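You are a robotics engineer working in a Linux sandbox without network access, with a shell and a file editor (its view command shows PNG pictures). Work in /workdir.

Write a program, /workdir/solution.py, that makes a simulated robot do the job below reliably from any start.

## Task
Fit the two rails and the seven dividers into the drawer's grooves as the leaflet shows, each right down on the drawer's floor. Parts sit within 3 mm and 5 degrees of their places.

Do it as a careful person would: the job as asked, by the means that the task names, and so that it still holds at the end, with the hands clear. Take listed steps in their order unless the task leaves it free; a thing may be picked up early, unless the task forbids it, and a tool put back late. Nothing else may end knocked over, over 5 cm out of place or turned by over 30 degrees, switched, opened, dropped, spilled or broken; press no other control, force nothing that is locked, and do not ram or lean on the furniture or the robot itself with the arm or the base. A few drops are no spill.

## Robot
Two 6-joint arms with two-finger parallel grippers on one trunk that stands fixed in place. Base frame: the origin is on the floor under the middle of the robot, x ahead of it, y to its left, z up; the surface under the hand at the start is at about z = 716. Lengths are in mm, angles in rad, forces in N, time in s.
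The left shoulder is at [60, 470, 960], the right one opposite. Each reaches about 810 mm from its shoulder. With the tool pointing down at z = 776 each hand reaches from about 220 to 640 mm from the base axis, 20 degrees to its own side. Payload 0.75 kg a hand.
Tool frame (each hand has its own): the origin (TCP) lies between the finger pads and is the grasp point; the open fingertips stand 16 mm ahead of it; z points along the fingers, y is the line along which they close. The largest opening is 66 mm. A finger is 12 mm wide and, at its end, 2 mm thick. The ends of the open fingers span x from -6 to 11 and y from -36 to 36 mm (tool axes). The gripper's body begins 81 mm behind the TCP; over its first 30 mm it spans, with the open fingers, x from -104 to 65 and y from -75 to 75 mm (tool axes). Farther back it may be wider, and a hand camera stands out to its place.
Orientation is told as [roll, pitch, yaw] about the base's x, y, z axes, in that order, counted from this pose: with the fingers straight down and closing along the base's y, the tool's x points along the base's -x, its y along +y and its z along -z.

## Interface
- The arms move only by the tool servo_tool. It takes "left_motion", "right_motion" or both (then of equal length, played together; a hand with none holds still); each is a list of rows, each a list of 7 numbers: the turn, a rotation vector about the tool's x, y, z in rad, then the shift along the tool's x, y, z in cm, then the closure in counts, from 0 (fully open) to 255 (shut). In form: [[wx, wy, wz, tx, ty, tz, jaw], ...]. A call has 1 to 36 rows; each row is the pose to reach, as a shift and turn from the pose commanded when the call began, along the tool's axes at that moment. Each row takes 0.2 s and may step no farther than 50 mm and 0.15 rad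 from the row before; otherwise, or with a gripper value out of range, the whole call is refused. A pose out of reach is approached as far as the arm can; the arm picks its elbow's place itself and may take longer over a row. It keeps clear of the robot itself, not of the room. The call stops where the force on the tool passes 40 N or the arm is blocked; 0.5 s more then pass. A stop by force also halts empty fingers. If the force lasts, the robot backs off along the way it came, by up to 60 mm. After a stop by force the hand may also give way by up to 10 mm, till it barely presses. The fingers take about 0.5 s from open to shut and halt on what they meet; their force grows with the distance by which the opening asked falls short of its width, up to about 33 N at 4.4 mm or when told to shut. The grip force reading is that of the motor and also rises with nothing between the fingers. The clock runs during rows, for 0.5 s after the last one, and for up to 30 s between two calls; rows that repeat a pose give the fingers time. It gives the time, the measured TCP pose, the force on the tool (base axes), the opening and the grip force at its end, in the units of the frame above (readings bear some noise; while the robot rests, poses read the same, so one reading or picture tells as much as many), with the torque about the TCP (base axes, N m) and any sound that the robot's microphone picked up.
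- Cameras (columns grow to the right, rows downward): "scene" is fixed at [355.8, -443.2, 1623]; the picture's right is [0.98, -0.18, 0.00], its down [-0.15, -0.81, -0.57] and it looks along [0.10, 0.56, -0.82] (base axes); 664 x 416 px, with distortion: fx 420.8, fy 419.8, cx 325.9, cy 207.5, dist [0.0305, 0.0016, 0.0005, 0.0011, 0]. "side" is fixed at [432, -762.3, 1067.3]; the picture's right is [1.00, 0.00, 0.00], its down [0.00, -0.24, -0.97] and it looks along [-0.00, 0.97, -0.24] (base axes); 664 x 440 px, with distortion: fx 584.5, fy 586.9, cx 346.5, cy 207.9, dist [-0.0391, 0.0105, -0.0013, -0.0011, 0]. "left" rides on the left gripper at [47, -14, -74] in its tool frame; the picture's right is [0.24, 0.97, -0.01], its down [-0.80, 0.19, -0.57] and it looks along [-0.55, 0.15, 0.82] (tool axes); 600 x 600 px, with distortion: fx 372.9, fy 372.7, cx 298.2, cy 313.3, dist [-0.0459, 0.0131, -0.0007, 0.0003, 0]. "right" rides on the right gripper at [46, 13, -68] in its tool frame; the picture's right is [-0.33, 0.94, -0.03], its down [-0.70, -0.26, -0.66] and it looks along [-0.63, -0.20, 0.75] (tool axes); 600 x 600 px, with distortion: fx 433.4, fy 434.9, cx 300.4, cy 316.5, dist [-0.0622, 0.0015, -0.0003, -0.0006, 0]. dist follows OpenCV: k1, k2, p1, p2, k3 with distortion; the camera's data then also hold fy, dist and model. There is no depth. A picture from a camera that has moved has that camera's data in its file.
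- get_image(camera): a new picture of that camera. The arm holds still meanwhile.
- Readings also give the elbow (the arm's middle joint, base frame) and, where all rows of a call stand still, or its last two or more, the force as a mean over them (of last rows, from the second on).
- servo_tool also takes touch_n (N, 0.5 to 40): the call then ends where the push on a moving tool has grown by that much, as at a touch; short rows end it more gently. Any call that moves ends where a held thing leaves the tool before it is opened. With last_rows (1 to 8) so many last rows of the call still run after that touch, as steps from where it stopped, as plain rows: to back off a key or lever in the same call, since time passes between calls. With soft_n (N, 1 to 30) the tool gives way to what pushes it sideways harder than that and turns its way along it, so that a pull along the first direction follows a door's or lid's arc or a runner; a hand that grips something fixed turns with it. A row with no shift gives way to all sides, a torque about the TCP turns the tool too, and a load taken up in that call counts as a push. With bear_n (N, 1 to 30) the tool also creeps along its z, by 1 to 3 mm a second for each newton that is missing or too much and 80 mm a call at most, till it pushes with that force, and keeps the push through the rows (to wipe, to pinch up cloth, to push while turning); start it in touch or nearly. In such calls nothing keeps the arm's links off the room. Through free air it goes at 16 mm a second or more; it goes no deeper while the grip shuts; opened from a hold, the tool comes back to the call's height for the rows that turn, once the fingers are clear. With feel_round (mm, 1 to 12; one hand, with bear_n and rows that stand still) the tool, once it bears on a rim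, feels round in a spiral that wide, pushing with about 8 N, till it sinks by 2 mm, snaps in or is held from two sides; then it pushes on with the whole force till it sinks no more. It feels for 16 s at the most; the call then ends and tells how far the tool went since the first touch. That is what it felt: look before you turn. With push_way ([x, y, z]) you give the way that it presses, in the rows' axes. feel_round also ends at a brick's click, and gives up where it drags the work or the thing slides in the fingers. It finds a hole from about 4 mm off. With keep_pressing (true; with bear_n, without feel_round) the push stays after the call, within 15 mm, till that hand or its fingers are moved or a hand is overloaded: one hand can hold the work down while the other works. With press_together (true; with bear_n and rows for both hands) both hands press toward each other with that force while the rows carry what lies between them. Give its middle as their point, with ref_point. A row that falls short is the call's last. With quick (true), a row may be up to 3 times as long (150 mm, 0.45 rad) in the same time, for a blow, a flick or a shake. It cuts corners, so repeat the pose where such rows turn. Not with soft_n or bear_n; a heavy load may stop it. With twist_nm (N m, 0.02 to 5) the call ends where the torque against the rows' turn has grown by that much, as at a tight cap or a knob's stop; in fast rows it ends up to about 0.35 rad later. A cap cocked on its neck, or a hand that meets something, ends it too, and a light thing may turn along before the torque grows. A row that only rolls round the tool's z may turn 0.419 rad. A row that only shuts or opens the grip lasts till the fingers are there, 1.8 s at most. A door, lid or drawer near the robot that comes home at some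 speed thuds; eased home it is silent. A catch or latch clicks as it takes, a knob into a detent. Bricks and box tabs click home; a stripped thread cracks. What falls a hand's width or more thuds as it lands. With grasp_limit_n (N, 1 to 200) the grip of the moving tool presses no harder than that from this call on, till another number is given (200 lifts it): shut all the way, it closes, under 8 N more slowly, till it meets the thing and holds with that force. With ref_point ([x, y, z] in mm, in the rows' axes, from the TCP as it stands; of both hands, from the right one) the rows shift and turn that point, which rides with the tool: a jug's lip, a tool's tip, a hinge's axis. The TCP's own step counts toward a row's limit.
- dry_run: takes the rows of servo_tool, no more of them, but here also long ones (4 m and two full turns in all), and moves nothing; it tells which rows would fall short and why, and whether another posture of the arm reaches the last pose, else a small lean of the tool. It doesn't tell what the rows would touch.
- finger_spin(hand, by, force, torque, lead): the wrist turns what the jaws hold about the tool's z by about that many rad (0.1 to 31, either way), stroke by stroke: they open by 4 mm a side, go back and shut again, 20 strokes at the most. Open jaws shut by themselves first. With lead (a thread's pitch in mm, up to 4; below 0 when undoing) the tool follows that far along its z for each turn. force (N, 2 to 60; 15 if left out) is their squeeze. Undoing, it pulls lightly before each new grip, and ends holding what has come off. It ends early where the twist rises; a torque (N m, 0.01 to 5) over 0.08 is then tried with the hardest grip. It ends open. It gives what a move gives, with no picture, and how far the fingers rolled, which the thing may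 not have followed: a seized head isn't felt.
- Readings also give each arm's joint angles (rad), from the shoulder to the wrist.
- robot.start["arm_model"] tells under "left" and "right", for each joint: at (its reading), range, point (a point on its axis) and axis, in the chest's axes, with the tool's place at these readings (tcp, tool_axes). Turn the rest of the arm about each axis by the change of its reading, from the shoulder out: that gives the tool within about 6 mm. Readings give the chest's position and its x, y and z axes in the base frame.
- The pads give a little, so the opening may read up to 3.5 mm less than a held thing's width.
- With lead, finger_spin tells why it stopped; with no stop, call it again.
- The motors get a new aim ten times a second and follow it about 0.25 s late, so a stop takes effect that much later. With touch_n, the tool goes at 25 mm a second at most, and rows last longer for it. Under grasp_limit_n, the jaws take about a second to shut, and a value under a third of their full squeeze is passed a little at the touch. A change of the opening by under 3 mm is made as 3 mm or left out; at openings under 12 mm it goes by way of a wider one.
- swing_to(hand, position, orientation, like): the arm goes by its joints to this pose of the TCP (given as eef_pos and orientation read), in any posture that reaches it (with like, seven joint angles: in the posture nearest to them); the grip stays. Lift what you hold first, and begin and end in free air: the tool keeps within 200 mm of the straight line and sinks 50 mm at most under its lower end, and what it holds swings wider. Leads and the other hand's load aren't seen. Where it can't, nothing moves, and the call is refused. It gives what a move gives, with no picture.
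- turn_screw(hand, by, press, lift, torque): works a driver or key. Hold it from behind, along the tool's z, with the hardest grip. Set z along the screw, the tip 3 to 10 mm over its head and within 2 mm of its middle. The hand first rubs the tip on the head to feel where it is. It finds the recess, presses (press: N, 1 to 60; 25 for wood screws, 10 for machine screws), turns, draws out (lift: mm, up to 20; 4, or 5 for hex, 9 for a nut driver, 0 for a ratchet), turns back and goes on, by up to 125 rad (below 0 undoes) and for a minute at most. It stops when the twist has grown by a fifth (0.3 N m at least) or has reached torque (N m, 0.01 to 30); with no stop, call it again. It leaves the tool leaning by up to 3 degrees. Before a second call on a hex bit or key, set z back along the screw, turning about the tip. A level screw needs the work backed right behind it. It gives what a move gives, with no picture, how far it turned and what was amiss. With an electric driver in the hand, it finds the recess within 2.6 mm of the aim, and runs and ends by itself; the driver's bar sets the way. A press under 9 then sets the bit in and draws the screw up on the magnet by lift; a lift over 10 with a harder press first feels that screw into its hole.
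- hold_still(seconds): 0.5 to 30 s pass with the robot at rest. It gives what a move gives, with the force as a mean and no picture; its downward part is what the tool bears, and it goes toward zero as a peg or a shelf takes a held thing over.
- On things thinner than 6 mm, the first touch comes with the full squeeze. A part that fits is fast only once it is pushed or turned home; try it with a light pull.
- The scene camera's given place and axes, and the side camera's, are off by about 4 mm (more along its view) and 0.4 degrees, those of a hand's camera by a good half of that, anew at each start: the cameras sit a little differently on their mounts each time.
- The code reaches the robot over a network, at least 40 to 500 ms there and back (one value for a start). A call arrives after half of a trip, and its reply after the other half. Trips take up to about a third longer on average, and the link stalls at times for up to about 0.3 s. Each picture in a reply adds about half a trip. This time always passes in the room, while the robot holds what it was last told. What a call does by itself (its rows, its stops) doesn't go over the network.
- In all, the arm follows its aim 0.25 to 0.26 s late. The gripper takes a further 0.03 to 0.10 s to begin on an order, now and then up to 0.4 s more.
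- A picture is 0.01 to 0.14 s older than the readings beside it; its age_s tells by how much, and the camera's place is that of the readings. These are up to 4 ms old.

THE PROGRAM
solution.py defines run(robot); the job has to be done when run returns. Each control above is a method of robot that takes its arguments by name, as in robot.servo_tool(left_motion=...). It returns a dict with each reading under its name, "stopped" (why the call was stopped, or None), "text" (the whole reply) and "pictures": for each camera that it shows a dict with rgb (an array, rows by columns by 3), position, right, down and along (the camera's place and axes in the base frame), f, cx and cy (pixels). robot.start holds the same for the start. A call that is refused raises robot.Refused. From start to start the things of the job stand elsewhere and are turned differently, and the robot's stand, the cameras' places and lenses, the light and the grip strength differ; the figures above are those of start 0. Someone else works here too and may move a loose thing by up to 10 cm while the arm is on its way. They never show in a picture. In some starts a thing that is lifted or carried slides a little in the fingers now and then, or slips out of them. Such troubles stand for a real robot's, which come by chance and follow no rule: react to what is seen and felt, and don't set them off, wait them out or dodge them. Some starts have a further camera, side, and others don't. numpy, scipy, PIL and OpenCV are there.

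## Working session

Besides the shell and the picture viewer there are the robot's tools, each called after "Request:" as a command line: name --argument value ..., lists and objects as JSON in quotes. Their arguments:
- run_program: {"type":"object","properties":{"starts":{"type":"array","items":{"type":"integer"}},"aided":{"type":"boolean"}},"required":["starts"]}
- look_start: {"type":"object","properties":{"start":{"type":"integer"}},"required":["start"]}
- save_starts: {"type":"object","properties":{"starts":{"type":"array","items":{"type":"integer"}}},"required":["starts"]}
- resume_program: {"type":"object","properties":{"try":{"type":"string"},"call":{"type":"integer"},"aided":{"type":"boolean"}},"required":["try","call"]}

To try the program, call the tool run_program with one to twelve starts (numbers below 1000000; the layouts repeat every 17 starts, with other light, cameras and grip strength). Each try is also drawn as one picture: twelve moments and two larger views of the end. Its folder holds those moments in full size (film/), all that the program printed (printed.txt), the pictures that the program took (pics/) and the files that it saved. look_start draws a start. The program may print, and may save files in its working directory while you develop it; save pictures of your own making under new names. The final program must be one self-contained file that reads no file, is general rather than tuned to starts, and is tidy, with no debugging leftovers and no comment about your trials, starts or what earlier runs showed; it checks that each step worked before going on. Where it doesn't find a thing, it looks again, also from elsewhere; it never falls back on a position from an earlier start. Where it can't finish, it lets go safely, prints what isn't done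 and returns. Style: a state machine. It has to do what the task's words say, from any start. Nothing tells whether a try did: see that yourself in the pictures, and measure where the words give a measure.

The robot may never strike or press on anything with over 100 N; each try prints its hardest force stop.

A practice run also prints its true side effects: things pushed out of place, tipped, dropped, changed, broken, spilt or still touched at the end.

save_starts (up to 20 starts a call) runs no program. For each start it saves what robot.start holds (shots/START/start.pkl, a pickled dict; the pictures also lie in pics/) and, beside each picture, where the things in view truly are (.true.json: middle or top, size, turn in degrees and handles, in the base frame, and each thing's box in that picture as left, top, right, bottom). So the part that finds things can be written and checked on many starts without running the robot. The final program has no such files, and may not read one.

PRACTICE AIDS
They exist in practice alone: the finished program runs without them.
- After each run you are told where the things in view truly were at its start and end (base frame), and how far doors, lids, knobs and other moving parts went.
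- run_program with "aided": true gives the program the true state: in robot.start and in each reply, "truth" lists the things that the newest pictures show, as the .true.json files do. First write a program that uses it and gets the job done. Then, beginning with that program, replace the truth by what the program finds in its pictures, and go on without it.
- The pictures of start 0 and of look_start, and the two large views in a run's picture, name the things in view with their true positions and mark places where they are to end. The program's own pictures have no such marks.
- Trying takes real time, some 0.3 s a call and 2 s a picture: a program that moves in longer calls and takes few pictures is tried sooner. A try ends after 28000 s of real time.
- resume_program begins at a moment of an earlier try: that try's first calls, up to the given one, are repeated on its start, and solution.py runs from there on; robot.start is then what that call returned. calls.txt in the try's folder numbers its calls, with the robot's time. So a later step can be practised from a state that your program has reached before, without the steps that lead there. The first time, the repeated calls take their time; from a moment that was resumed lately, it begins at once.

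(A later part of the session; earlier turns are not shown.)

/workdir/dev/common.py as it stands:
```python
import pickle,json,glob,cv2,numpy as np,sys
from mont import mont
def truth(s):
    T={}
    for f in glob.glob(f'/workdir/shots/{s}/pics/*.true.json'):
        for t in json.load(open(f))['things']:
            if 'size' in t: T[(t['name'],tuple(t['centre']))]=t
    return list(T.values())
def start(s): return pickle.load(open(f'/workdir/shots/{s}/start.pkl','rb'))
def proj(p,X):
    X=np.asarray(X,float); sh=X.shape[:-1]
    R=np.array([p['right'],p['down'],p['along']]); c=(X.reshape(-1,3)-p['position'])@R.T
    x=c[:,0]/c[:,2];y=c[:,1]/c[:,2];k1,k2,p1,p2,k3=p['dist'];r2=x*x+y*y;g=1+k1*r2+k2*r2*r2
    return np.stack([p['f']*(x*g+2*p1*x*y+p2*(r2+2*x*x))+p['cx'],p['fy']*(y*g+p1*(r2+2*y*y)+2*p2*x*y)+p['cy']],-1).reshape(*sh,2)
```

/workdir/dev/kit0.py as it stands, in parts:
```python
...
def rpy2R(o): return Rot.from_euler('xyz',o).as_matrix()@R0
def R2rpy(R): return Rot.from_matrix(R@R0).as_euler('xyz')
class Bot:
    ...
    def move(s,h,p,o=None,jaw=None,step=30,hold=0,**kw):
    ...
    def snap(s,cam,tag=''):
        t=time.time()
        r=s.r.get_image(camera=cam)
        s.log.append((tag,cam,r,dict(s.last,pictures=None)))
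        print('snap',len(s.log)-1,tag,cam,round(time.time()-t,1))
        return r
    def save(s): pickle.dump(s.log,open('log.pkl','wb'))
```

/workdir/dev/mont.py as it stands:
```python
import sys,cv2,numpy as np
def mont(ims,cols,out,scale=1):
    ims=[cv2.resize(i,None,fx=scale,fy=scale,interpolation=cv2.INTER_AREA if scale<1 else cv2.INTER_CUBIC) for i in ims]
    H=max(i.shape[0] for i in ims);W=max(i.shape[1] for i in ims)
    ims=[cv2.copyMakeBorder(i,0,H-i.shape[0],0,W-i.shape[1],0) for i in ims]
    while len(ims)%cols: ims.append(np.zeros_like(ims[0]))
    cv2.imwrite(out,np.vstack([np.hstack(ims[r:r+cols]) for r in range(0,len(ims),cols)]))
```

Request:
run_program --starts '[0]' --aided true

```text
start 0: the program ran to its end; ended at 44 s after 35 calls; force stops 0; side effects: none; picture: runs/003_start0/film.png
truly, at the start (base frame, mm): grooved rail middle [419.0, 415.0, 754.0], turned -167.0 degrees; grooved rail middle [403.0, 485.0, 754.0], turned -167.0 degrees; long divider middle [452.0, -91.0, 754.0], turned 103.0 degrees; long divider middle [453.0, -127.0, 754.0], turned 113.0 degrees; short divider middle [598.0, -57.0, 754.0], turned 103.0 degrees; short divider middle [610.0, -109.0, 754.0], turned 103.0 degrees; short divider middle [627.0, -183.0, 754.0], turned 110.0 degrees; medium divider middle [476.0, -194.0, 754.0], turned 103.0 degrees; medium divider middle [479.0, -224.0, 754.0], turned 112.0 degrees; cutlery drawer middle [474.0, 179.0, 778.0], turned -77.0 degrees; drawer job board middle [479.0, 157.0, 729.0], turned -77.0 degrees
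truly, at the end (base frame, mm): grooved rail middle [419.0, 415.0, 754.0], turned -167.0 degrees; grooved rail middle [403.0, 485.0, 754.0], turned -167.0 degrees; long divider middle [452.0, -91.0, 754.0], turned 103.0 degrees; long divider middle [453.0, -127.0, 754.0], turned 113.0 degrees; short divider middle [598.0, -57.0, 754.0], turned 103.0 degrees; short divider middle [610.0, -109.0, 754.0], turned 103.0 degrees; short divider middle [627.0, -183.0, 754.0], turned 110.0 degrees; medium divider middle [476.0, -194.0, 754.0], turned 103.0 degrees; medium divider middle [479.0, -224.0, 754.0], turned 112.0 degrees; drawer job board middle [479.0, 157.0, 729.0], turned -77.0 degrees; cutlery drawer middle [474.0, 179.0, 778.0], turned -77.0 degrees; drawer leaflet middle [743.0, 218.0, 918.0], turned -77.0 degrees; drawer leaflet riser middle [745.0, 219.0, 751.0], turned -77.0 degrees
.599  0.881] F [3.6, -5.3, -3.9] w 65.9 stop None t 13.9 pics [] 2.0
left cmd [320 478 780] [0.   0.4  0.23] err [ -61.7 -348.7   10.9] [-0.013 -0.599  0.879] F [1.3, -3.9, -1.8] w 65.9 stop None t 14.8 pics [] 0.7
snap 4 rail top left 0.8
left cmd [320 478 850] [0.   0.4  0.23] err [ -63.  -348.8  -59.3] [-0.01  -0.598  0.88 ] F [2.0, -4.4, -3.4] w 65.9 stop None t 16.3 pics [] 0.6
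left cmd [300 520 830] [ 0.   -0.5  -1.34] err [ -43.  -390.8  -39.3] [-0.362  0.601  2.237] F [2.2, -3.8, -4.0] w 65.9 stop None t 17.3 pics [] 1.0
left cmd [300 495 770] [ 0.   -0.5  -1.34] err [ -42.8 -366.3   20.9] [-0.363  0.601  2.233] F [-0.1, 0.3, 0.4] w 65.9 stop None t 18.2 pics [] 0.7
snap 5 rail side left 0.8
left cmd [300 520 900] [ 0.   -0.5  -1.34] err [ -43.2 -390.4 -107. ] [-0.366  0.605  2.239] F [2.1, -4.5, -4.6] w 65.9 stop None t 19.6 pics [] 0.7
right cmd [ 627 -183  850] [0.   0.   0.35] err [-54.2   7.9  34. ] [-0.     0.007 -0.062] F [-5.2, -2.7, 0.6] w 65.9 stop None t 22.6 pics [] 1.8
snap 6 above right 1.1
right cmd [ 627 -183  775] [0.   0.   0.35] err [-52.8   9.2  35.5] [ 0.     0.005 -0.059] F [4.5, 3.5, 0.7] w 65.9 stop None t 25.4 pics [] 1.7
snap 7 around right 0.8
right cmd [ 627 -183  775] [0.   0.   0.35] err [-53.4   8.6  33.5] [-0.     0.007 -0.059] F [2.7, 2.0, 1.5] w 0.0 stop None t 27.8 pics [] 1.2
snap 8 shut right 1.0
right cmd [ 627 -183  900] [0.   0.   0.35] err [-54.2   6.4 -19.2] [-0.002  0.012 -0.06 ] F [-4.3, -1.6, 0.8] w 0.0 stop None t 29.8 pics [] 1.1
right cmd [450 -50 920] [0. 0. 0.] err [-47.4  15.9 -30.5] [-0.021  0.011 -0.049] F [7.7, 10.3, -0.6] w 0.0 stop None t 32.3 pics [] 1.6
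snap 9 held right 0.8
left cmd [450  60 915] [-0.   -0.9  -1.57] err [-190.3   76.5 -126. ] [-0.147  1.136  2.244] F [1.5, -5.0, -1.6] w 65.9 stop None t 33.7 pics [] 0.8
snap 10 held side left 1.0
right cmd [450 -50 920] [ 0.    0.   -1.57] err [-47.4  15.7 -25.2] [-0.012  0.007 -0.048] F [7.6, 9.2, 0.8] w 0.0 stop None t 38.1 pics [] 3.0
snap 11 held edge left 0.9
left cmd [430 330 930] [ 0.    0.   -1.34] err [-176.2 -198.3 -131.1] [-0.458  0.045  2.372] F [2.0, -4.1, -3.7] w 65.9 stop None t 39.5 pics [] 0.7
right cmd [480 100 900] [0.   0.   0.23] err [ -63.8 -101.1   -2.7] [-0.006 -0.003 -1.415] F [-3.3, -5.1, 0.2] w 0.0 stop None t 41.4 pics [] 1.4
right cmd [490 110 840] [0.   0.   0.23] err [ -67.7 -116.4   -8.1] [-0.013 -0.004 -1.403] F [5.2, 7.4, 0.2] w 0.0 stop None t 42.8 pics [] 0.8
snap 12 over right 0.8
snap 13 watch left 0.8
```

```bash
cd /workdir; head -12 runs/003_start0/printed.txt
```

```text
left cmd [545 172 826] [0.   0.1  0.23] err [-4.  -1.7 -0.6] [-0.002  0.01   0.002] F [-11.9, 6.6, -0.3] w 65.9 stop None t 3.3 pics [] 2.0
snap 0 farwall left 0.8
left cmd [590 182 835] [-0.    0.5   0.23] err [-39.   -9.4  -6.1] [ 0.067 -0.297  0.005] F [-4.8, 2.5, 0.4] w 65.9 stop None t 4.9 pics [] 0.9
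snap 1 farwall top left 0.7
left cmd [490  30 840] [ 0.    0.5  -1.34] err [ 57.6 140.2 -12.9] [-0.177 -0.284  1.522] F [-4.5, 3.4, 2.6] w 65.9 stop None t 6.3 pics [] 0.9
snap 2 endwall top left 0.7
left cmd [485  50 800] [ 0.   -0.2  -1.34] err [ 54.4 118.8 -28. ] [-0.159 -0.278  1.51 ] F [7.2, -6.0, -4.3] w 65.9 stop None t 8.9 pics [] 1.4
snap 3 endwall left 0.8
left cmd [485  90 900] [ 0.   -0.2  -1.34] err [ -9.7  75.9 -43.1] [-0.171 -0.288  1.502] F [5.0, -5.9, -2.5] w 65.9 stop None t 10.9 pics [] 1.1
left cmd [400 480 900] [0.   0.4  0.23] err [-141.9 -350.  -109.4] [-0.008 -0.599  0.881] F [3.6, -5.3, -3.9] w 65.9 stop None t 13.9 pics [] 2.0
left cmd [320 478 780] [0.   0.4  0.23] err [ -61.7 -348.7   10.9] [-0.013 -0.599  0.879] F [1.3, -3.9, -1.8] w 65.9 stop None t 14.8 pics [] 0.7
snap 4 rail top left 0.8
```

View /workdir/runs/003_start0/film.png

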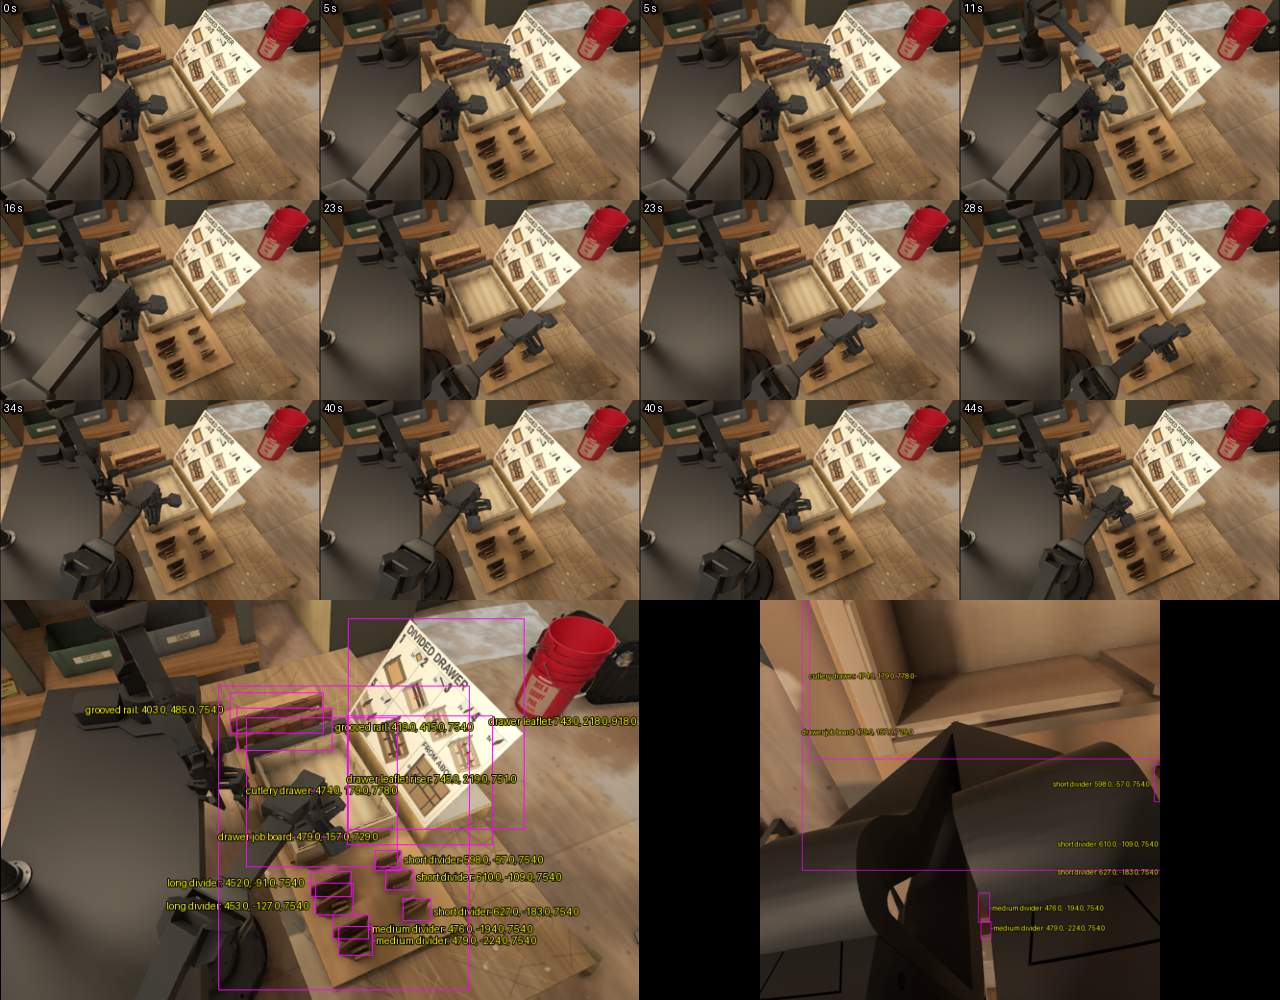

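```bash
cd /workdir; cat > dev/kin0.py <<'EOF'
import numpy as np
from scipy.spatial.transform import Rotation as Rot
def rx(a): c,s=np.cos(a),np.sin(a); return np.array([[1,0,0],[0,c,-s],[0,s,c]])
def ry(a): c,s=np.cos(a),np.sin(a); return np.array([[c,0,s],[0,1,0],[-s,0,c]])
def rz(a): c,s=np.cos(a),np.sin(a); return np.array([[c,-s,0],[s,c,0],[0,0,1]])
class Kin:
    # joints: yaw, upper arm pitch (down +), elbow bend, forearm roll, wrist bend, wrist roll
    def __init__(s,m,chest):
        P=np.array(m['point']); s.S=P[1]+np.array([0,0,960.])
        s.L1=np.linalg.norm(P[3]-P[1]); s.L2=np.linalg.norm(P[5]-P[3]); s.L3=np.linalg.norm(np.array(m['tcp'])-P[5])
    def fk(s,q):
        A=rz(q[0])@ry(q[1]); B=A@ry(q[2]); C=B@rx(q[3])@ry(q[4])@rx(q[5])
        return s.S+A[:,0]*s.L1+B[:,0]*s.L2+C[:,0]*s.L3, C@ry(np.pi/2)
    def ik(s,p,R,lim=603):
        w=np.array(p)-s.L3*R[:,2]-s.S; d=np.linalg.norm(w)
        if d>lim: return None
        q0=np.arctan2(w[1],w[0]); q2=np.arccos((d*d-s.L1**2-s.L2**2)/(2*s.L1*s.L2))
        q1=-np.arctan2(w[2],np.hypot(w[0],w[1]))-np.arctan2(s.L2*np.sin(q2),s.L1+s.L2*np.cos(q2))
        M=(rz(q0)@ry(q1+q2)).T@R@ry(-np.pi/2)
        q4=np.arccos(np.clip(M[0,0],-1,1)); q3=np.arctan2(M[1,0],-M[2,0]); q5=np.arctan2(M[0,1],M[0,2])
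        return np.array([q0,q1,q2,q3,q4,q5])
EOF
cat > dev/t1.py <<'EOF'
from common import *
from kin0 import *
from kit0 import rpy2R
np.set_printoptions(precision=4,suppress=True,linewidth=160)
for s in (0,3,14):
  d=start(s)
  for h in('left','right'):
    k=Kin(d['arm_model'][h],None); print(h,k.S,round(k.L1,1),round(k.L2,1),round(k.L3,1))
    q=k.ik(d[h+'_eef_pos'],rpy2R(d[h+'_orientation'])); print(q,np.array(d[h+'_joint angles'])[[0,1,3,4,5,6]])
L=pickle.load(open('/workdir/runs/002_start0/log.pkl','rb'))
d=start(0)
for tag,h,r,l in L:
    k=Kin(d['arm_model'][h],None)
    q=k.ik(l[h+'_eef_pos'],rpy2R(l[h+'_orientation']),606); j=np.array(l[h+'_joint angles'])[[0,1,3,4,5,6]]
    print(h,q-j*([-1,1,1,-1,1,-1] if h=='left' else 1))
# least tilt needed
for s in range(17):
    d=start(s); T=truth(s); b=[t for t in T if 'board' in t['name']][0]; sc=b['size'][0]/866
    a=np.radians(b['yaw']+90); v=np.array([np.cos(a),np.sin(a),0]); u=np.array([-v[1],v[0],0]); c=np.array(b['centre']); c[2]+=56
    out=f'{s:2d} '
    def need(h,p,dr,off):
        k=Kin(d['arm_model'][h],None)
        for t in range(0,90,2):
            for sg in(1,-1):
                w=p+sg*dr*(off+206*np.sin(np.radians(t)))+[0,0,206*np.cos(np.radians(t))]
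                if np.linalg.norm(w-k.S)<597: return f'{t:2d}'
        return '--'
    for nm,uu,vv,dr,off in[('R',0,-24,u,0),('R',0,40,u,0),('L2',48,-74,v,25),('L5',-96,-74,v,25),('S1',96,8,v,15),('S3',0,8,v,15),('S5',-96,8,v,15),('M2',48,82,v,25),('M4',-48,82,v,25)]:
        p=c+sc*(uu*u+vv*v); out+=f"{nm} {need('left',p,dr,off)}/{need('right',p,dr,off)} "
    out+=' | pick '
    for t in sorted(T,key=lambda t:t['name']):
        if 'rail' in t['name'] or 'divider' in t['name']:
            y=np.radians(t['yaw']+(0 if 'rail' in t['name'] else 90))
            out+=need('left' if 'rail' in t['name'] else 'right',np.array(t['centre'])+[0,0,24],np.array([np.cos(y),np.sin(y),0]),0)+' '
    print(out)
for s in range(20):
    d=start(s)
    o=''
    for h in('left','right'):
        R=rpy2R(d[h+'_orientation']);p=d['pictures'][h]
        o+=f"{np.round(R.T@(p['position']-d[h+'_eef_pos']))} {np.round(R.T@p['along'],2)} {p['f']} {p['rgb'].shape[:2]}  "
    print(s,o)
EOF
python3 dev/t1.py
```

```text
left [ 60. 470. 960.] 305.9 300.0 199.8
[-1.0543 -1.0931  0.9665 -0.0001  1.7193 -1.0502] [1.054 0.281 1.162 0.    1.721 1.049]
right [  60. -470.  960.] 305.8 300.0 199.7
[ 0.886  -1.1949  1.1644  0.      1.6233  0.8829] [0.887 0.18  1.36  0.    1.623 0.881]
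left [ 60. 470. 960.] 305.9 300.0 199.8
[-0.9836 -0.7244  0.7211  0.0001  1.5993 -0.9785] [0.984 0.649 0.92  0.    1.599 0.977]
right [  60. -470.  960.] 305.9 300.0 199.7
[ 0.3471 -1.336   1.5646  0.0018  1.3617  0.3447] [0.347 0.038 1.761 0.    1.361 0.346]
left [ 60. 470. 960.] 305.8 300.1 199.8
[-0.9776 -0.7457  0.7726 -0.0014  1.5702 -0.9724] [0.977 0.63  0.967 0.002 1.571 0.972]
right [  60. -470.  960.] 305.9 300.0 199.7
[ 0.1639 -1.446   1.6324  0.0014  1.4055  0.1616] [ 0.164 -0.072  1.829  0.002  1.405  0.162]
left [ 0.0008 -1.3747 -0.196  -0.     -0.0002 -0.0022]
left [-0.0011 -1.3767 -0.1949  0.0012 -0.0014 -0.0005]
left [ 0.     -1.3746 -0.197   0.0012 -0.0013 -0.001 ]
left [ 0.0002 -1.375  -0.1964 -0.0001  0.0012 -0.0024]
left [ 0.0009 -1.3745 -0.1961  0.001   0.0001 -0.002 ]
left [-0.0002 -1.3757 -0.1926 -0.001  -0.0032  0.0002]
left [-0.0002 -1.3752 -0.1949  0.0012 -0.0003 -0.0005]
left [-0.0012 -1.3745 -0.1978  0.0007  0.0012 -0.0007]
left [-0.0001 -1.3759 -0.1949 -0.0003 -0.0019  0.0001]
left [ 0.0003 -1.3743 -0.1956 -0.0023 -0.0006  0.0004]
right [ 0.     -1.3733 -0.198   0.      0.0007  0.0018]
right [ 0.001  -1.3749 -0.1977 -0.0012  0.0024 -0.0001]
 0 R  0/-- R  0/-- L2  0/-- L5  0/ 8 S1  0/-- S3  0/-- S5  0/36 M2  0/-- M4  2/--  | pick  0  0  0  0  0  0 28 20 12 
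 1 R  0/30 R  0/62 L2  0/-- L5  0/ 0 S1  0/-- S3  0/50 S5  0/ 8 M2  0/-- M4  0/44  | pick  0  0  0  0  0  0  0  0  0 
 2 R  0/ 8 R  0/22 L2  0/32 L5  0/ 0 S1  0/-- S3  0/20 S5 10/ 0 M2  0/-- M4 10/14  | pick  0  0  0  0  0  0  0  0  0 
 3 R 24/ 4 R --/16 L2  0/22 L5 24/ 0 S1  4/-- S3 22/12 S5 62/ 0 M2 30/-- M4 70/ 8  | pick  0  0  0  0  0  0  0  0  0 
 4 R  8/ 0 R 30/ 6 L2  0/ 0 L5 24/ 0 S1  0/-- S3 12/ 0 S5 62/ 0 M2 16/38 M4 52/ 0  | pick  0  0  0  0  0  0  0  0  0 
 5 R  6/14 R 32/32 L2  0/30 L5 22/ 0 S1  0/-- S3 12/26 S5 62/ 0 M2 18/-- M4 54/24  | pick  0  0  0  0  0  0  0  0  0 
 6 R  0/26 R  0/54 L2  0/32 L5  0/ 0 S1  0/-- S3  0/34 S5 26/ 4 M2  0/-- M4 22/36  | pick  0  0  0  0  0  0  2  0  0 
 7 R 18/ 0 R 62/ 2 L2  0/ 0 L5 26/ 0 S1  0/-- S3 20/ 0 S5 72/ 0 M2 26/34 M4 66/ 0  | pick  0  0  0  0  0  0  0  0  0 
 8 R  0/ 2 R  0/22 L2  0/ 0 L5  2/ 0 S1  0/56 S3  0/ 8 S5 26/ 0 M2  0/46 M4 10/12  | pick  0  0  0  0  0  0  0  0  0 
 9 R  0/ 0 R  0/ 8 L2  0/ 0 L5  0/ 0 S1  0/-- S3  0/ 0 S5 10/ 0 M2  0/38 M4  2/ 0  | pick  0  0  0  0  0  0  0  0  0 
10 R --/14 R --/28 L2  0/46 L5 38/ 0 S1 16/-- S3 36/28 S5 --/ 0 M2 46/-- M4 --/22  | pick  2  0  0  0  0  0  0  0  0 
11 R  0/-- R  0/-- L2  0/-- L5  0/ 6 S1  0/-- S3  0/-- S5  0/34 M2  0/-- M4  0/--  | pick  0  0  0  0  0  0 20  6  6 
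12 R  0/48 R  0/-- L2  0/-- L5  0/ 0 S1  0/-- S3  0/-- S5  0/22 M2  0/-- M4  0/--  | pick  0  0  0  0  0  0 10  0  0 
13 R  0/ 0 R  0/10 L2  0/28 L5  0/ 0 S1  0/-- S3  0/ 6 S5  0/ 0 M2  0/-- M4  0/ 0  | pick  0  0  0  0  0  0  0  0  0 
14 R --/22 R --/42 L2  4/-- L5 50/ 0 S1 24/-- S3 46/40 S5 --/ 0 M2 60/-- M4 --/34  | pick  8  6  0  0  0  0  0  0  0 
15 R  0/ 0 R  0/ 0 L2  0/ 0 L5  0/ 0 S1  0/-- S3  0/ 0 S5 20/ 0 M2  0/34 M4 18/ 0  | pick  0  0  0  0  0  0  0  0  0 
16 R 30/ 0 R --/ 0 L2  0/ 0 L5 --/ 0 S1  8/28 S3 40/ 0 S5 --/ 0 M2 42/22 M4 --/ 0  | pick  0  0  0  0  0  0  0  0  0 
0 [ 47. -14. -73.] [-0.55  0.15  0.82] 372.9 (600, 600)  [ 46.  13. -69.] [-0.63 -0.2   0.75] 433.4 (600, 600)  
1 [ 51. -15. -74.] [-0.57  0.12  0.81] 366.1 (600, 600)  [ 45.  17. -74.] [-0.58 -0.1   0.81] 377.0 (600, 600)  
2 [ 48. -13. -73.] [-0.5   0.17  0.85] 389.7 (600, 600)  [ 45.   8. -69.] [-0.64 -0.1   0.76] 409.3 (600, 600)  
3 [ 55. -17. -74.] [-0.6   0.16  0.79] 387.2 (600, 600)  [ 51.   9. -69.] [-0.56 -0.18  0.81] 334.9 (600, 600)  
4 [ 47. -12. -72.] [-0.59  0.09  0.8 ] 371.9 (600, 600)  [ 52.  11. -72.] [-0.57 -0.15  0.81] 362.3 (600, 600)  
5 [ 49.  -8. -73.] [-0.58  0.12  0.81] 377.2 (600, 600)  [ 51.  19. -74.] [-0.64 -0.14  0.75] 407.1 (600, 600)  
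6 [ 50. -15. -73.] [-0.61  0.2   0.77] 427.1 (600, 600)  [ 56.  10. -74.] [-0.58 -0.21  0.79] 375.0 (600, 600)  
7 [ 48. -14. -68.] [-0.56  0.21  0.8 ] 434.4 (600, 600)  [ 49.  17. -74.] [-0.63 -0.19  0.76] 359.4 (600, 600)  
8 [ 48. -15. -72.] [-0.51  0.2   0.83] 393.1 (600, 600)  [ 53.  15. -72.] [-0.53 -0.17  0.83] 421.5 (600, 600)  
9 [ 51. -11. -72.] [-0.53  0.14  0.83] 370.9 (600, 600)  [ 44.  16. -70.] [-0.63 -0.17  0.76] 409.5 (600, 600)  
10 [ 55. -12. -73.] [-0.56  0.1   0.82] 384.6 (600, 600)  [ 48.  14. -75.] [-0.65 -0.11  0.75] 361.4 (600, 600)  
11 [ 53. -15. -70.] [-0.56  0.17  0.81] 381.0 (600, 600)  [ 53.   7. -71.] [-0.62 -0.14  0.77] 377.2 (600, 600)  
12 [ 57. -12. -74.] [-0.59  0.13  0.79] 422.5 (600, 600)  [ 52.  11. -69.] [-0.62 -0.12  0.77] 361.9 (600, 600)  
13 [ 52. -14. -74.] [-0.54  0.09  0.84] 354.5 (600, 600)  [ 46.   7. -70.] [-0.58 -0.09  0.81] 356.5 (600, 600)  
14 [ 47. -14. -74.] [-0.58  0.16  0.8 ] 384.3 (600, 600)  [ 46.  18. -74.] [-0.54 -0.19  0.82] 373.4 (600, 600)  
15 [ 51. -10. -68.] [-0.56  0.18  0.81] 411.9 (600, 600)  [ 48.  15. -72.] [-0.52 -0.11  0.85] 370.7 (600, 600)  
16 [ 48. -10. -70.] [-0.57  0.17  0.8 ] 392.6 (600, 600)  [ 46.   8. -71.] [-0.49 -0.2   0.85] 393.2 (600, 600)  
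17 [ 54. -17. -74.] [-0.56  0.18  0.81] 372.9 (600, 600)  [ 51.  17. -70.] [-0.54 -0.18  0.82] 384.3 (600, 600)  
18 [ 49.  -8. -71.] [-0.64  0.15  0.76] 384.0 (600, 600)  [ 50.   8. -75.] [-0.53 -0.12  0.84] 412.8 (600, 600)  
19 [ 53. -18. -73.] [-0.5   0.2   0.84] 348.3 (600, 600)  [ 53.  19. -73.] [-0.6  -0.19  0.77] 356.3 (600, 600)  
```

```bash
cd /workdir; cat dev/kit0.py dev/kin0.py > solution.py; cat >> solution.py <<'EOF'
def run(robot):
    b=Bot(robot); K={h:Kin(robot.start['arm_model'][h],None) for h in('left','right')}
    def mv(h,p,o,**k):
        if K[h].ik(p,rpy2R(o),600) is None: print('UNREACHABLE',h,p,o); return
        return b.move(h,p,o,**k)
    Y=0.07
    mv('left',[455,45,826],[0,0.1,Y]); b.snap('left','farwall')
    mv('left',[480,45,835],[0,0.5,Y]); b.snap('left','farwall top')
    mv('left',[370,170,845],[0,0.5,Y+1.57]); b.snap('left','endwall top')
    mv('left',[370,150,800],[0,-0.1,Y+1.57]); b.snap('left','endwall')
    mv('left',[370,150,900],[0,-0.1,Y+1.57])
    mv('left',[260,286,900],[0,0.4,Y])
    mv('left',[250,285,800],[0,0.4,Y]); b.snap('left','rail top')
    mv('left',[260,286,900],[0,0.4,Y])
    mv('left',[460,400,850],[0,-0.5,-1.76])
    mv('left',[460,380,775],[0,-0.5,-1.76]); b.snap('left','rail side')
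    mv('left',[460,400,900],[0,-0.5,-1.76])
    mv('right',[315,-348,860],[0,0,Y],jaw=70); b.snap('right','above')
    mv('right',[315,-348,783],[0,0,Y],step=10); b.snap('right','around')
    mv('right',[315,-348,783],[0,0,Y],jaw=255,hold=3); b.snap('right','shut')
    mv('right',[315,-348,900],[0,0,Y]); 
    mv('right',[400,-50,950],[0,0,0]); b.snap('right','held')
    mv('left',[400,150,1000],[0,-0.9,-1.57]); b.snap('left','hand side')
    mv('left',[400,10,935],[0,-0.9,-1.57]); b.snap('left','held side')
    mv('left',[400,150,1000],[0,-0.9,-1.57]);
    mv('right',[400,-50,950],[0,0,-1.57]); b.snap('left','hand edge')
    mv('left',[400,40,945],[0,-0.9,-1.57]); b.snap('left','held edge')
    mv('left',[400,300,1000],[0,-0.5,-1.57]);
    mv('left',[150,200,960],[0,-0.5,-1.57]); b.snap('left','platform')
    mv('right',[400,-50,980],[0,0,0])
    mv('right',[130,0,980],[0,0,0]);b.snap('left','platform');b.snap('right','platform')
    mv('right',[130,0,910],[0,0,0]);b.snap('left','platform');b.snap('right','platform')
    r=mv('right',[130,0,850],[0,0,0],step=4,touch_n=6);print(r['text']);b.snap('left','platform');b.snap('right','platform');b.snap('side');b.snap('scene')
    b.save()
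    print(robot.dry_run(left_motion=[[0,0,0,0,0,80,0]]))
    # joint hysteresis
    h='left'; mv(h,[380,200,920],[0,0,0]); q0=K[h].ik(*b.cmd[h]); H=[]
    seq=list(np.arange(0,0.041,0.004))+list(np.arange(0.036,-0.041,-0.004))+list(np.arange(-0.036,0.021,0.004))+[0.02,0.02,0.021,0.022,0.023,0.024,0.025,0.026,0.06,0.06,0.0,0.0,0.03,0.03]
    for d in seq:
        q=q0+d*np.array([1,1,-1,1,1,1]); p,R=K[h].fk(q); r=b.move(h,p,R2rpy(R),step=45); H.append((q,dict(r)))
    pickle.dump(H,open('hyst.pkl','wb'))
    r=b.move('left',[700,200,1100],[0,0,0]); print(r['text'])
EOF
```

```text
(no output)
```

Request:
run_program --starts '[9]' --aided true

```text
start 9: the program ran to its end; ended at 136 s after 112 calls; force stops 0; side effects: dv medium2 is still touched; picture: runs/004_start9/film.png
truly, at the start (base frame, mm): grooved rail middle [351.0, 292.0, 754.0], turned -176.0 degrees; grooved rail middle [341.0, 369.0, 754.0], turned 169.0 degrees; long divider middle [305.0, -195.0, 754.0], turned 94.0 degrees; long divider middle [308.0, -246.0, 754.0], turned 94.0 degrees; short divider middle [448.0, -186.0, 754.0], turned 94.0 degrees; short divider middle [452.0, -236.0, 754.0], turned 94.0 degrees; short divider middle [447.0, -266.0, 754.0], turned 111.0 degrees; medium divider middle [311.0, -297.0, 754.0], turned 94.0 degrees; medium divider middle [315.0, -348.0, 754.0], turned 94.0 degrees; cutlery drawer middle [367.0, 59.0, 777.0], turned -86.0 degrees; drawer job board middle [368.0, 37.0, 730.0], turned -86.0 degrees; drawer leaflet middle [640.0, 81.0, 920.0], turned -86.0 degrees; drawer leaflet riser middle [642.0, 81.0, 752.0], turned -86.0 degrees
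truly, at the end (base frame, mm): grooved rail middle [351.0, 292.0, 754.0], turned -176.0 degrees; grooved rail middle [341.0, 369.0, 754.0], turned 169.0 degrees; long divider middle [305.0, -195.0, 754.0], turned 94.0 degrees; long divider middle [308.0, -246.0, 754.0], turned 94.0 degrees; short divider middle [448.0, -186.0, 754.0], turned 94.0 degrees; short divider middle [452.0, -236.0, 754.0], turned 94.0 degrees; short divider middle [447.0, -266.0, 754.0], turned 111.0 degrees; medium divider middle [311.0, -297.0, 754.0], turned 94.0 degrees; medium divider middle [115.0, 8.0, 856.0], turned 91.0 degrees; drawer leaflet middle [640.0, 81.0, 920.0], turned -86.0 degrees; cutlery drawer middle [367.0, 59.0, 777.0], turned -86.0 degrees; drawer leaflet riser middle [642.0, 81.0, 752.0], turned -86.0 degrees; drawer job board middle [368.0, 37.0, 730.0], turned -86.0 degrees
truly, parts that move: work light switch turns from -25 (shut) to 25 (open) degrees: 25 at the start, 25 to 25 on the way, 25 at the end
[ 0.031  0.005 -0.008] err [-2.1 -0.6  2.1] [-0.01   0.005  0.004] F [-4.5, 1.7, 0.4] w 65.9 stop None t 125.4 pics [] 0.9
left cmd [390.5 210.2 916.7] [ 0.032  0.005 -0.009] err [-1.8 -0.5  1.8] [-0.011  0.007  0.005] F [-6.2, 3.6, -0.3] w 65.9 stop None t 126.4 pics [] 1.3
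left cmd [391.  210.6 916.5] [ 0.034  0.005 -0.009] err [-1.5 -0.3  1.8] [-0.01   0.004 -0.001] F [-3.8, 2.1, -0.6] w 65.9 stop None t 127.3 pics [] 0.9
left cmd [391.4 211.1 916.4] [ 0.035  0.005 -0.009] err [-1.8 -0.8  1.9] [-0.011  0.004 -0.001] F [-3.7, 2.9, -0.6] w 65.9 stop None t 128.2 pics [] 0.8
left cmd [405.8 226.3 911.8] [ 0.081  0.015 -0.02 ] err [-1.  -1.2  1.5] [-0.013  0.001  0.004] F [-6.0, 4.0, -0.3] w 65.9 stop None t 129.2 pics [] 0.9
left cmd [405.8 226.3 911.8] [ 0.081  0.015 -0.02 ] err [-0.5 -1.3  1.5] [-0.011 -0.001  0.004] F [-5.7, 3.6, -2.0] w 65.9 stop None t 130.2 pics [] 0.9
left cmd [380. 200. 920.] [0. 0. 0.] err [ 2.6 -0.6 -4.7] [ 0.     0.01  -0.007] F [5.7, -5.8, -0.8] w 65.9 stop None t 131.1 pics [] 1.1
left cmd [380. 200. 920.] [0. 0. 0.] err [ 2.3 -0.7 -4.9] [-0.002  0.011 -0.005] F [5.4, -5.6, -0.2] w 65.9 stop None t 132.1 pics [] 1.1
left cmd [393.1 212.8 915.8] [ 0.041  0.006 -0.011] err [-2.7  1.   0.6] [-0.01   0.004  0.002] F [-5.4, 4.4, -0.4] w 65.9 stop None t 133.0 pics [] 1.3
left cmd [393.1 212.8 915.8] [ 0.041  0.006 -0.011] err [-2.6  1.1  0.6] [-0.01   0.004  0.002] F [-6.0, 3.6, -0.8] w 65.9 stop None t 133.9 pics [] 0.9
left cmd [ 700  200 1100] [0. 0. 0.] err [-157.9    6.1  -93.5] [ 0.016  0.01  -0.005] F [-6.2, 2.4, -1.1] w 65.9 stop None t 136.0 pics [] 2.3
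time: 136.0
left_eef_pos: [542.1, 206.1, 1006.5]
left_orientation: [0.016, 0.01, -0.005]
left_ft_force: [-6.2, 2.4, -1.1]
left_torque: [0.01, -0.02, 0.15]
left_grip_width: 65.9
left_gripper_force: 0.0
left_joint angles: [0.504, 0.916, 0.0, 0.278, -0.009, 1.965, 0.496]
left_elbow: [300.0, 337.9, 1096.0]
left hand out of reach, approached as far as the arm can: row 6 (row 6: the arm is stretched; short by 8.0 mm and 0.0 rad)
right_eef_pos: [131.0, 2.0, 883.9]
right_orientation: [0.009, -0.019, 0.007]
right_ft_force: [-0.4, 1.8, 2.8]
right_torque: [0.0, 0.02, -0.04]
right_grip_width: 4.7
right_gripper_force: 32.9
right_joint angles: [1.429, 0.501, 0.0, 1.449, -0.019, 1.182, 1.428]
right_elbow: [88.0, -276.0, 1193.8]
left joints allow a turn about the tool's z of: [3.491, -2.443]
chest position: [0.1, -0.0, 960.0]
chest axes: [[1.0, 0.0, 0.0], [0.0, 1.0, 0.0], [0.0, 0.0, 1.0]]
```

```bash
cd /workdir; grep -n -A12 "cmd \[130   0 850" runs/004_start9/printed.txt | cut -c1-250| grep -v "left_"; grep -n -i -E "UNREACH|dry|touch" runs/004_start9/printed.txt | cut -c1-900; python3 -c "
import pickle,sys; sys.path.insert(0,'dev')
from mont import *
L=pickle.load(open('runs/004_start9/log.pkl','rb'))
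ims=[l[2]['pictures'][l[1]]['rgb'][:,:,::-1].copy() for l in L]
print([(i,l[0],l[1]) for i,l in enumerate(L)])
mont(ims[:6],3,'view/a.png');mont(ims[6:14],4,'view/b.png',0.8);mont(ims[14:],3,'view/c.png',0.7)
"
```

```text
46:right cmd [130   0 850] [0. 0. 0.] err [ 1.   2.3 33.8] [ 0.009 -0.019  0.007] F [0.4, 1.1, 3.0] w 4.7 stop stopped in row 10 (right hand): the force on the tool changed by as much as was asked; the commanded pose now lies on the row's line, as fa
47-time: 71.0
56-right_eef_pos: [131.0, 2.3, 883.8]
57-right_orientation: [0.009, -0.019, 0.007]
58-right_ft_force: [0.4, 1.1, 3.0]
3:UNREACHABLE left [480, 45, 835] [0, 0.5, 0.07]
[(0, 'farwall', 'left'), (1, 'farwall top', 'left'), (2, 'endwall top', 'left'), (3, 'endwall', 'left'), (4, 'rail top', 'left'), (5, 'rail side', 'left'), (6, 'above', 'right'), (7, 'around', 'right'), (8, 'shut', 'right'), (9, 'held', 'right'), (10, 'hand side', 'left'), (11, 'held side', 'left'), (12, 'hand edge', 'left'), (13, 'held edge', 'left'), (14, 'platform', 'left'), (15, 'platform', 'left'), (16, 'platform', 'right'), (17, 'platform', 'left'), (18, 'platform', 'right'), (19, 'platform', 'left'), (20, 'platform', 'right'), (21, '', 'side'), (22, '', 'scene')]
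```

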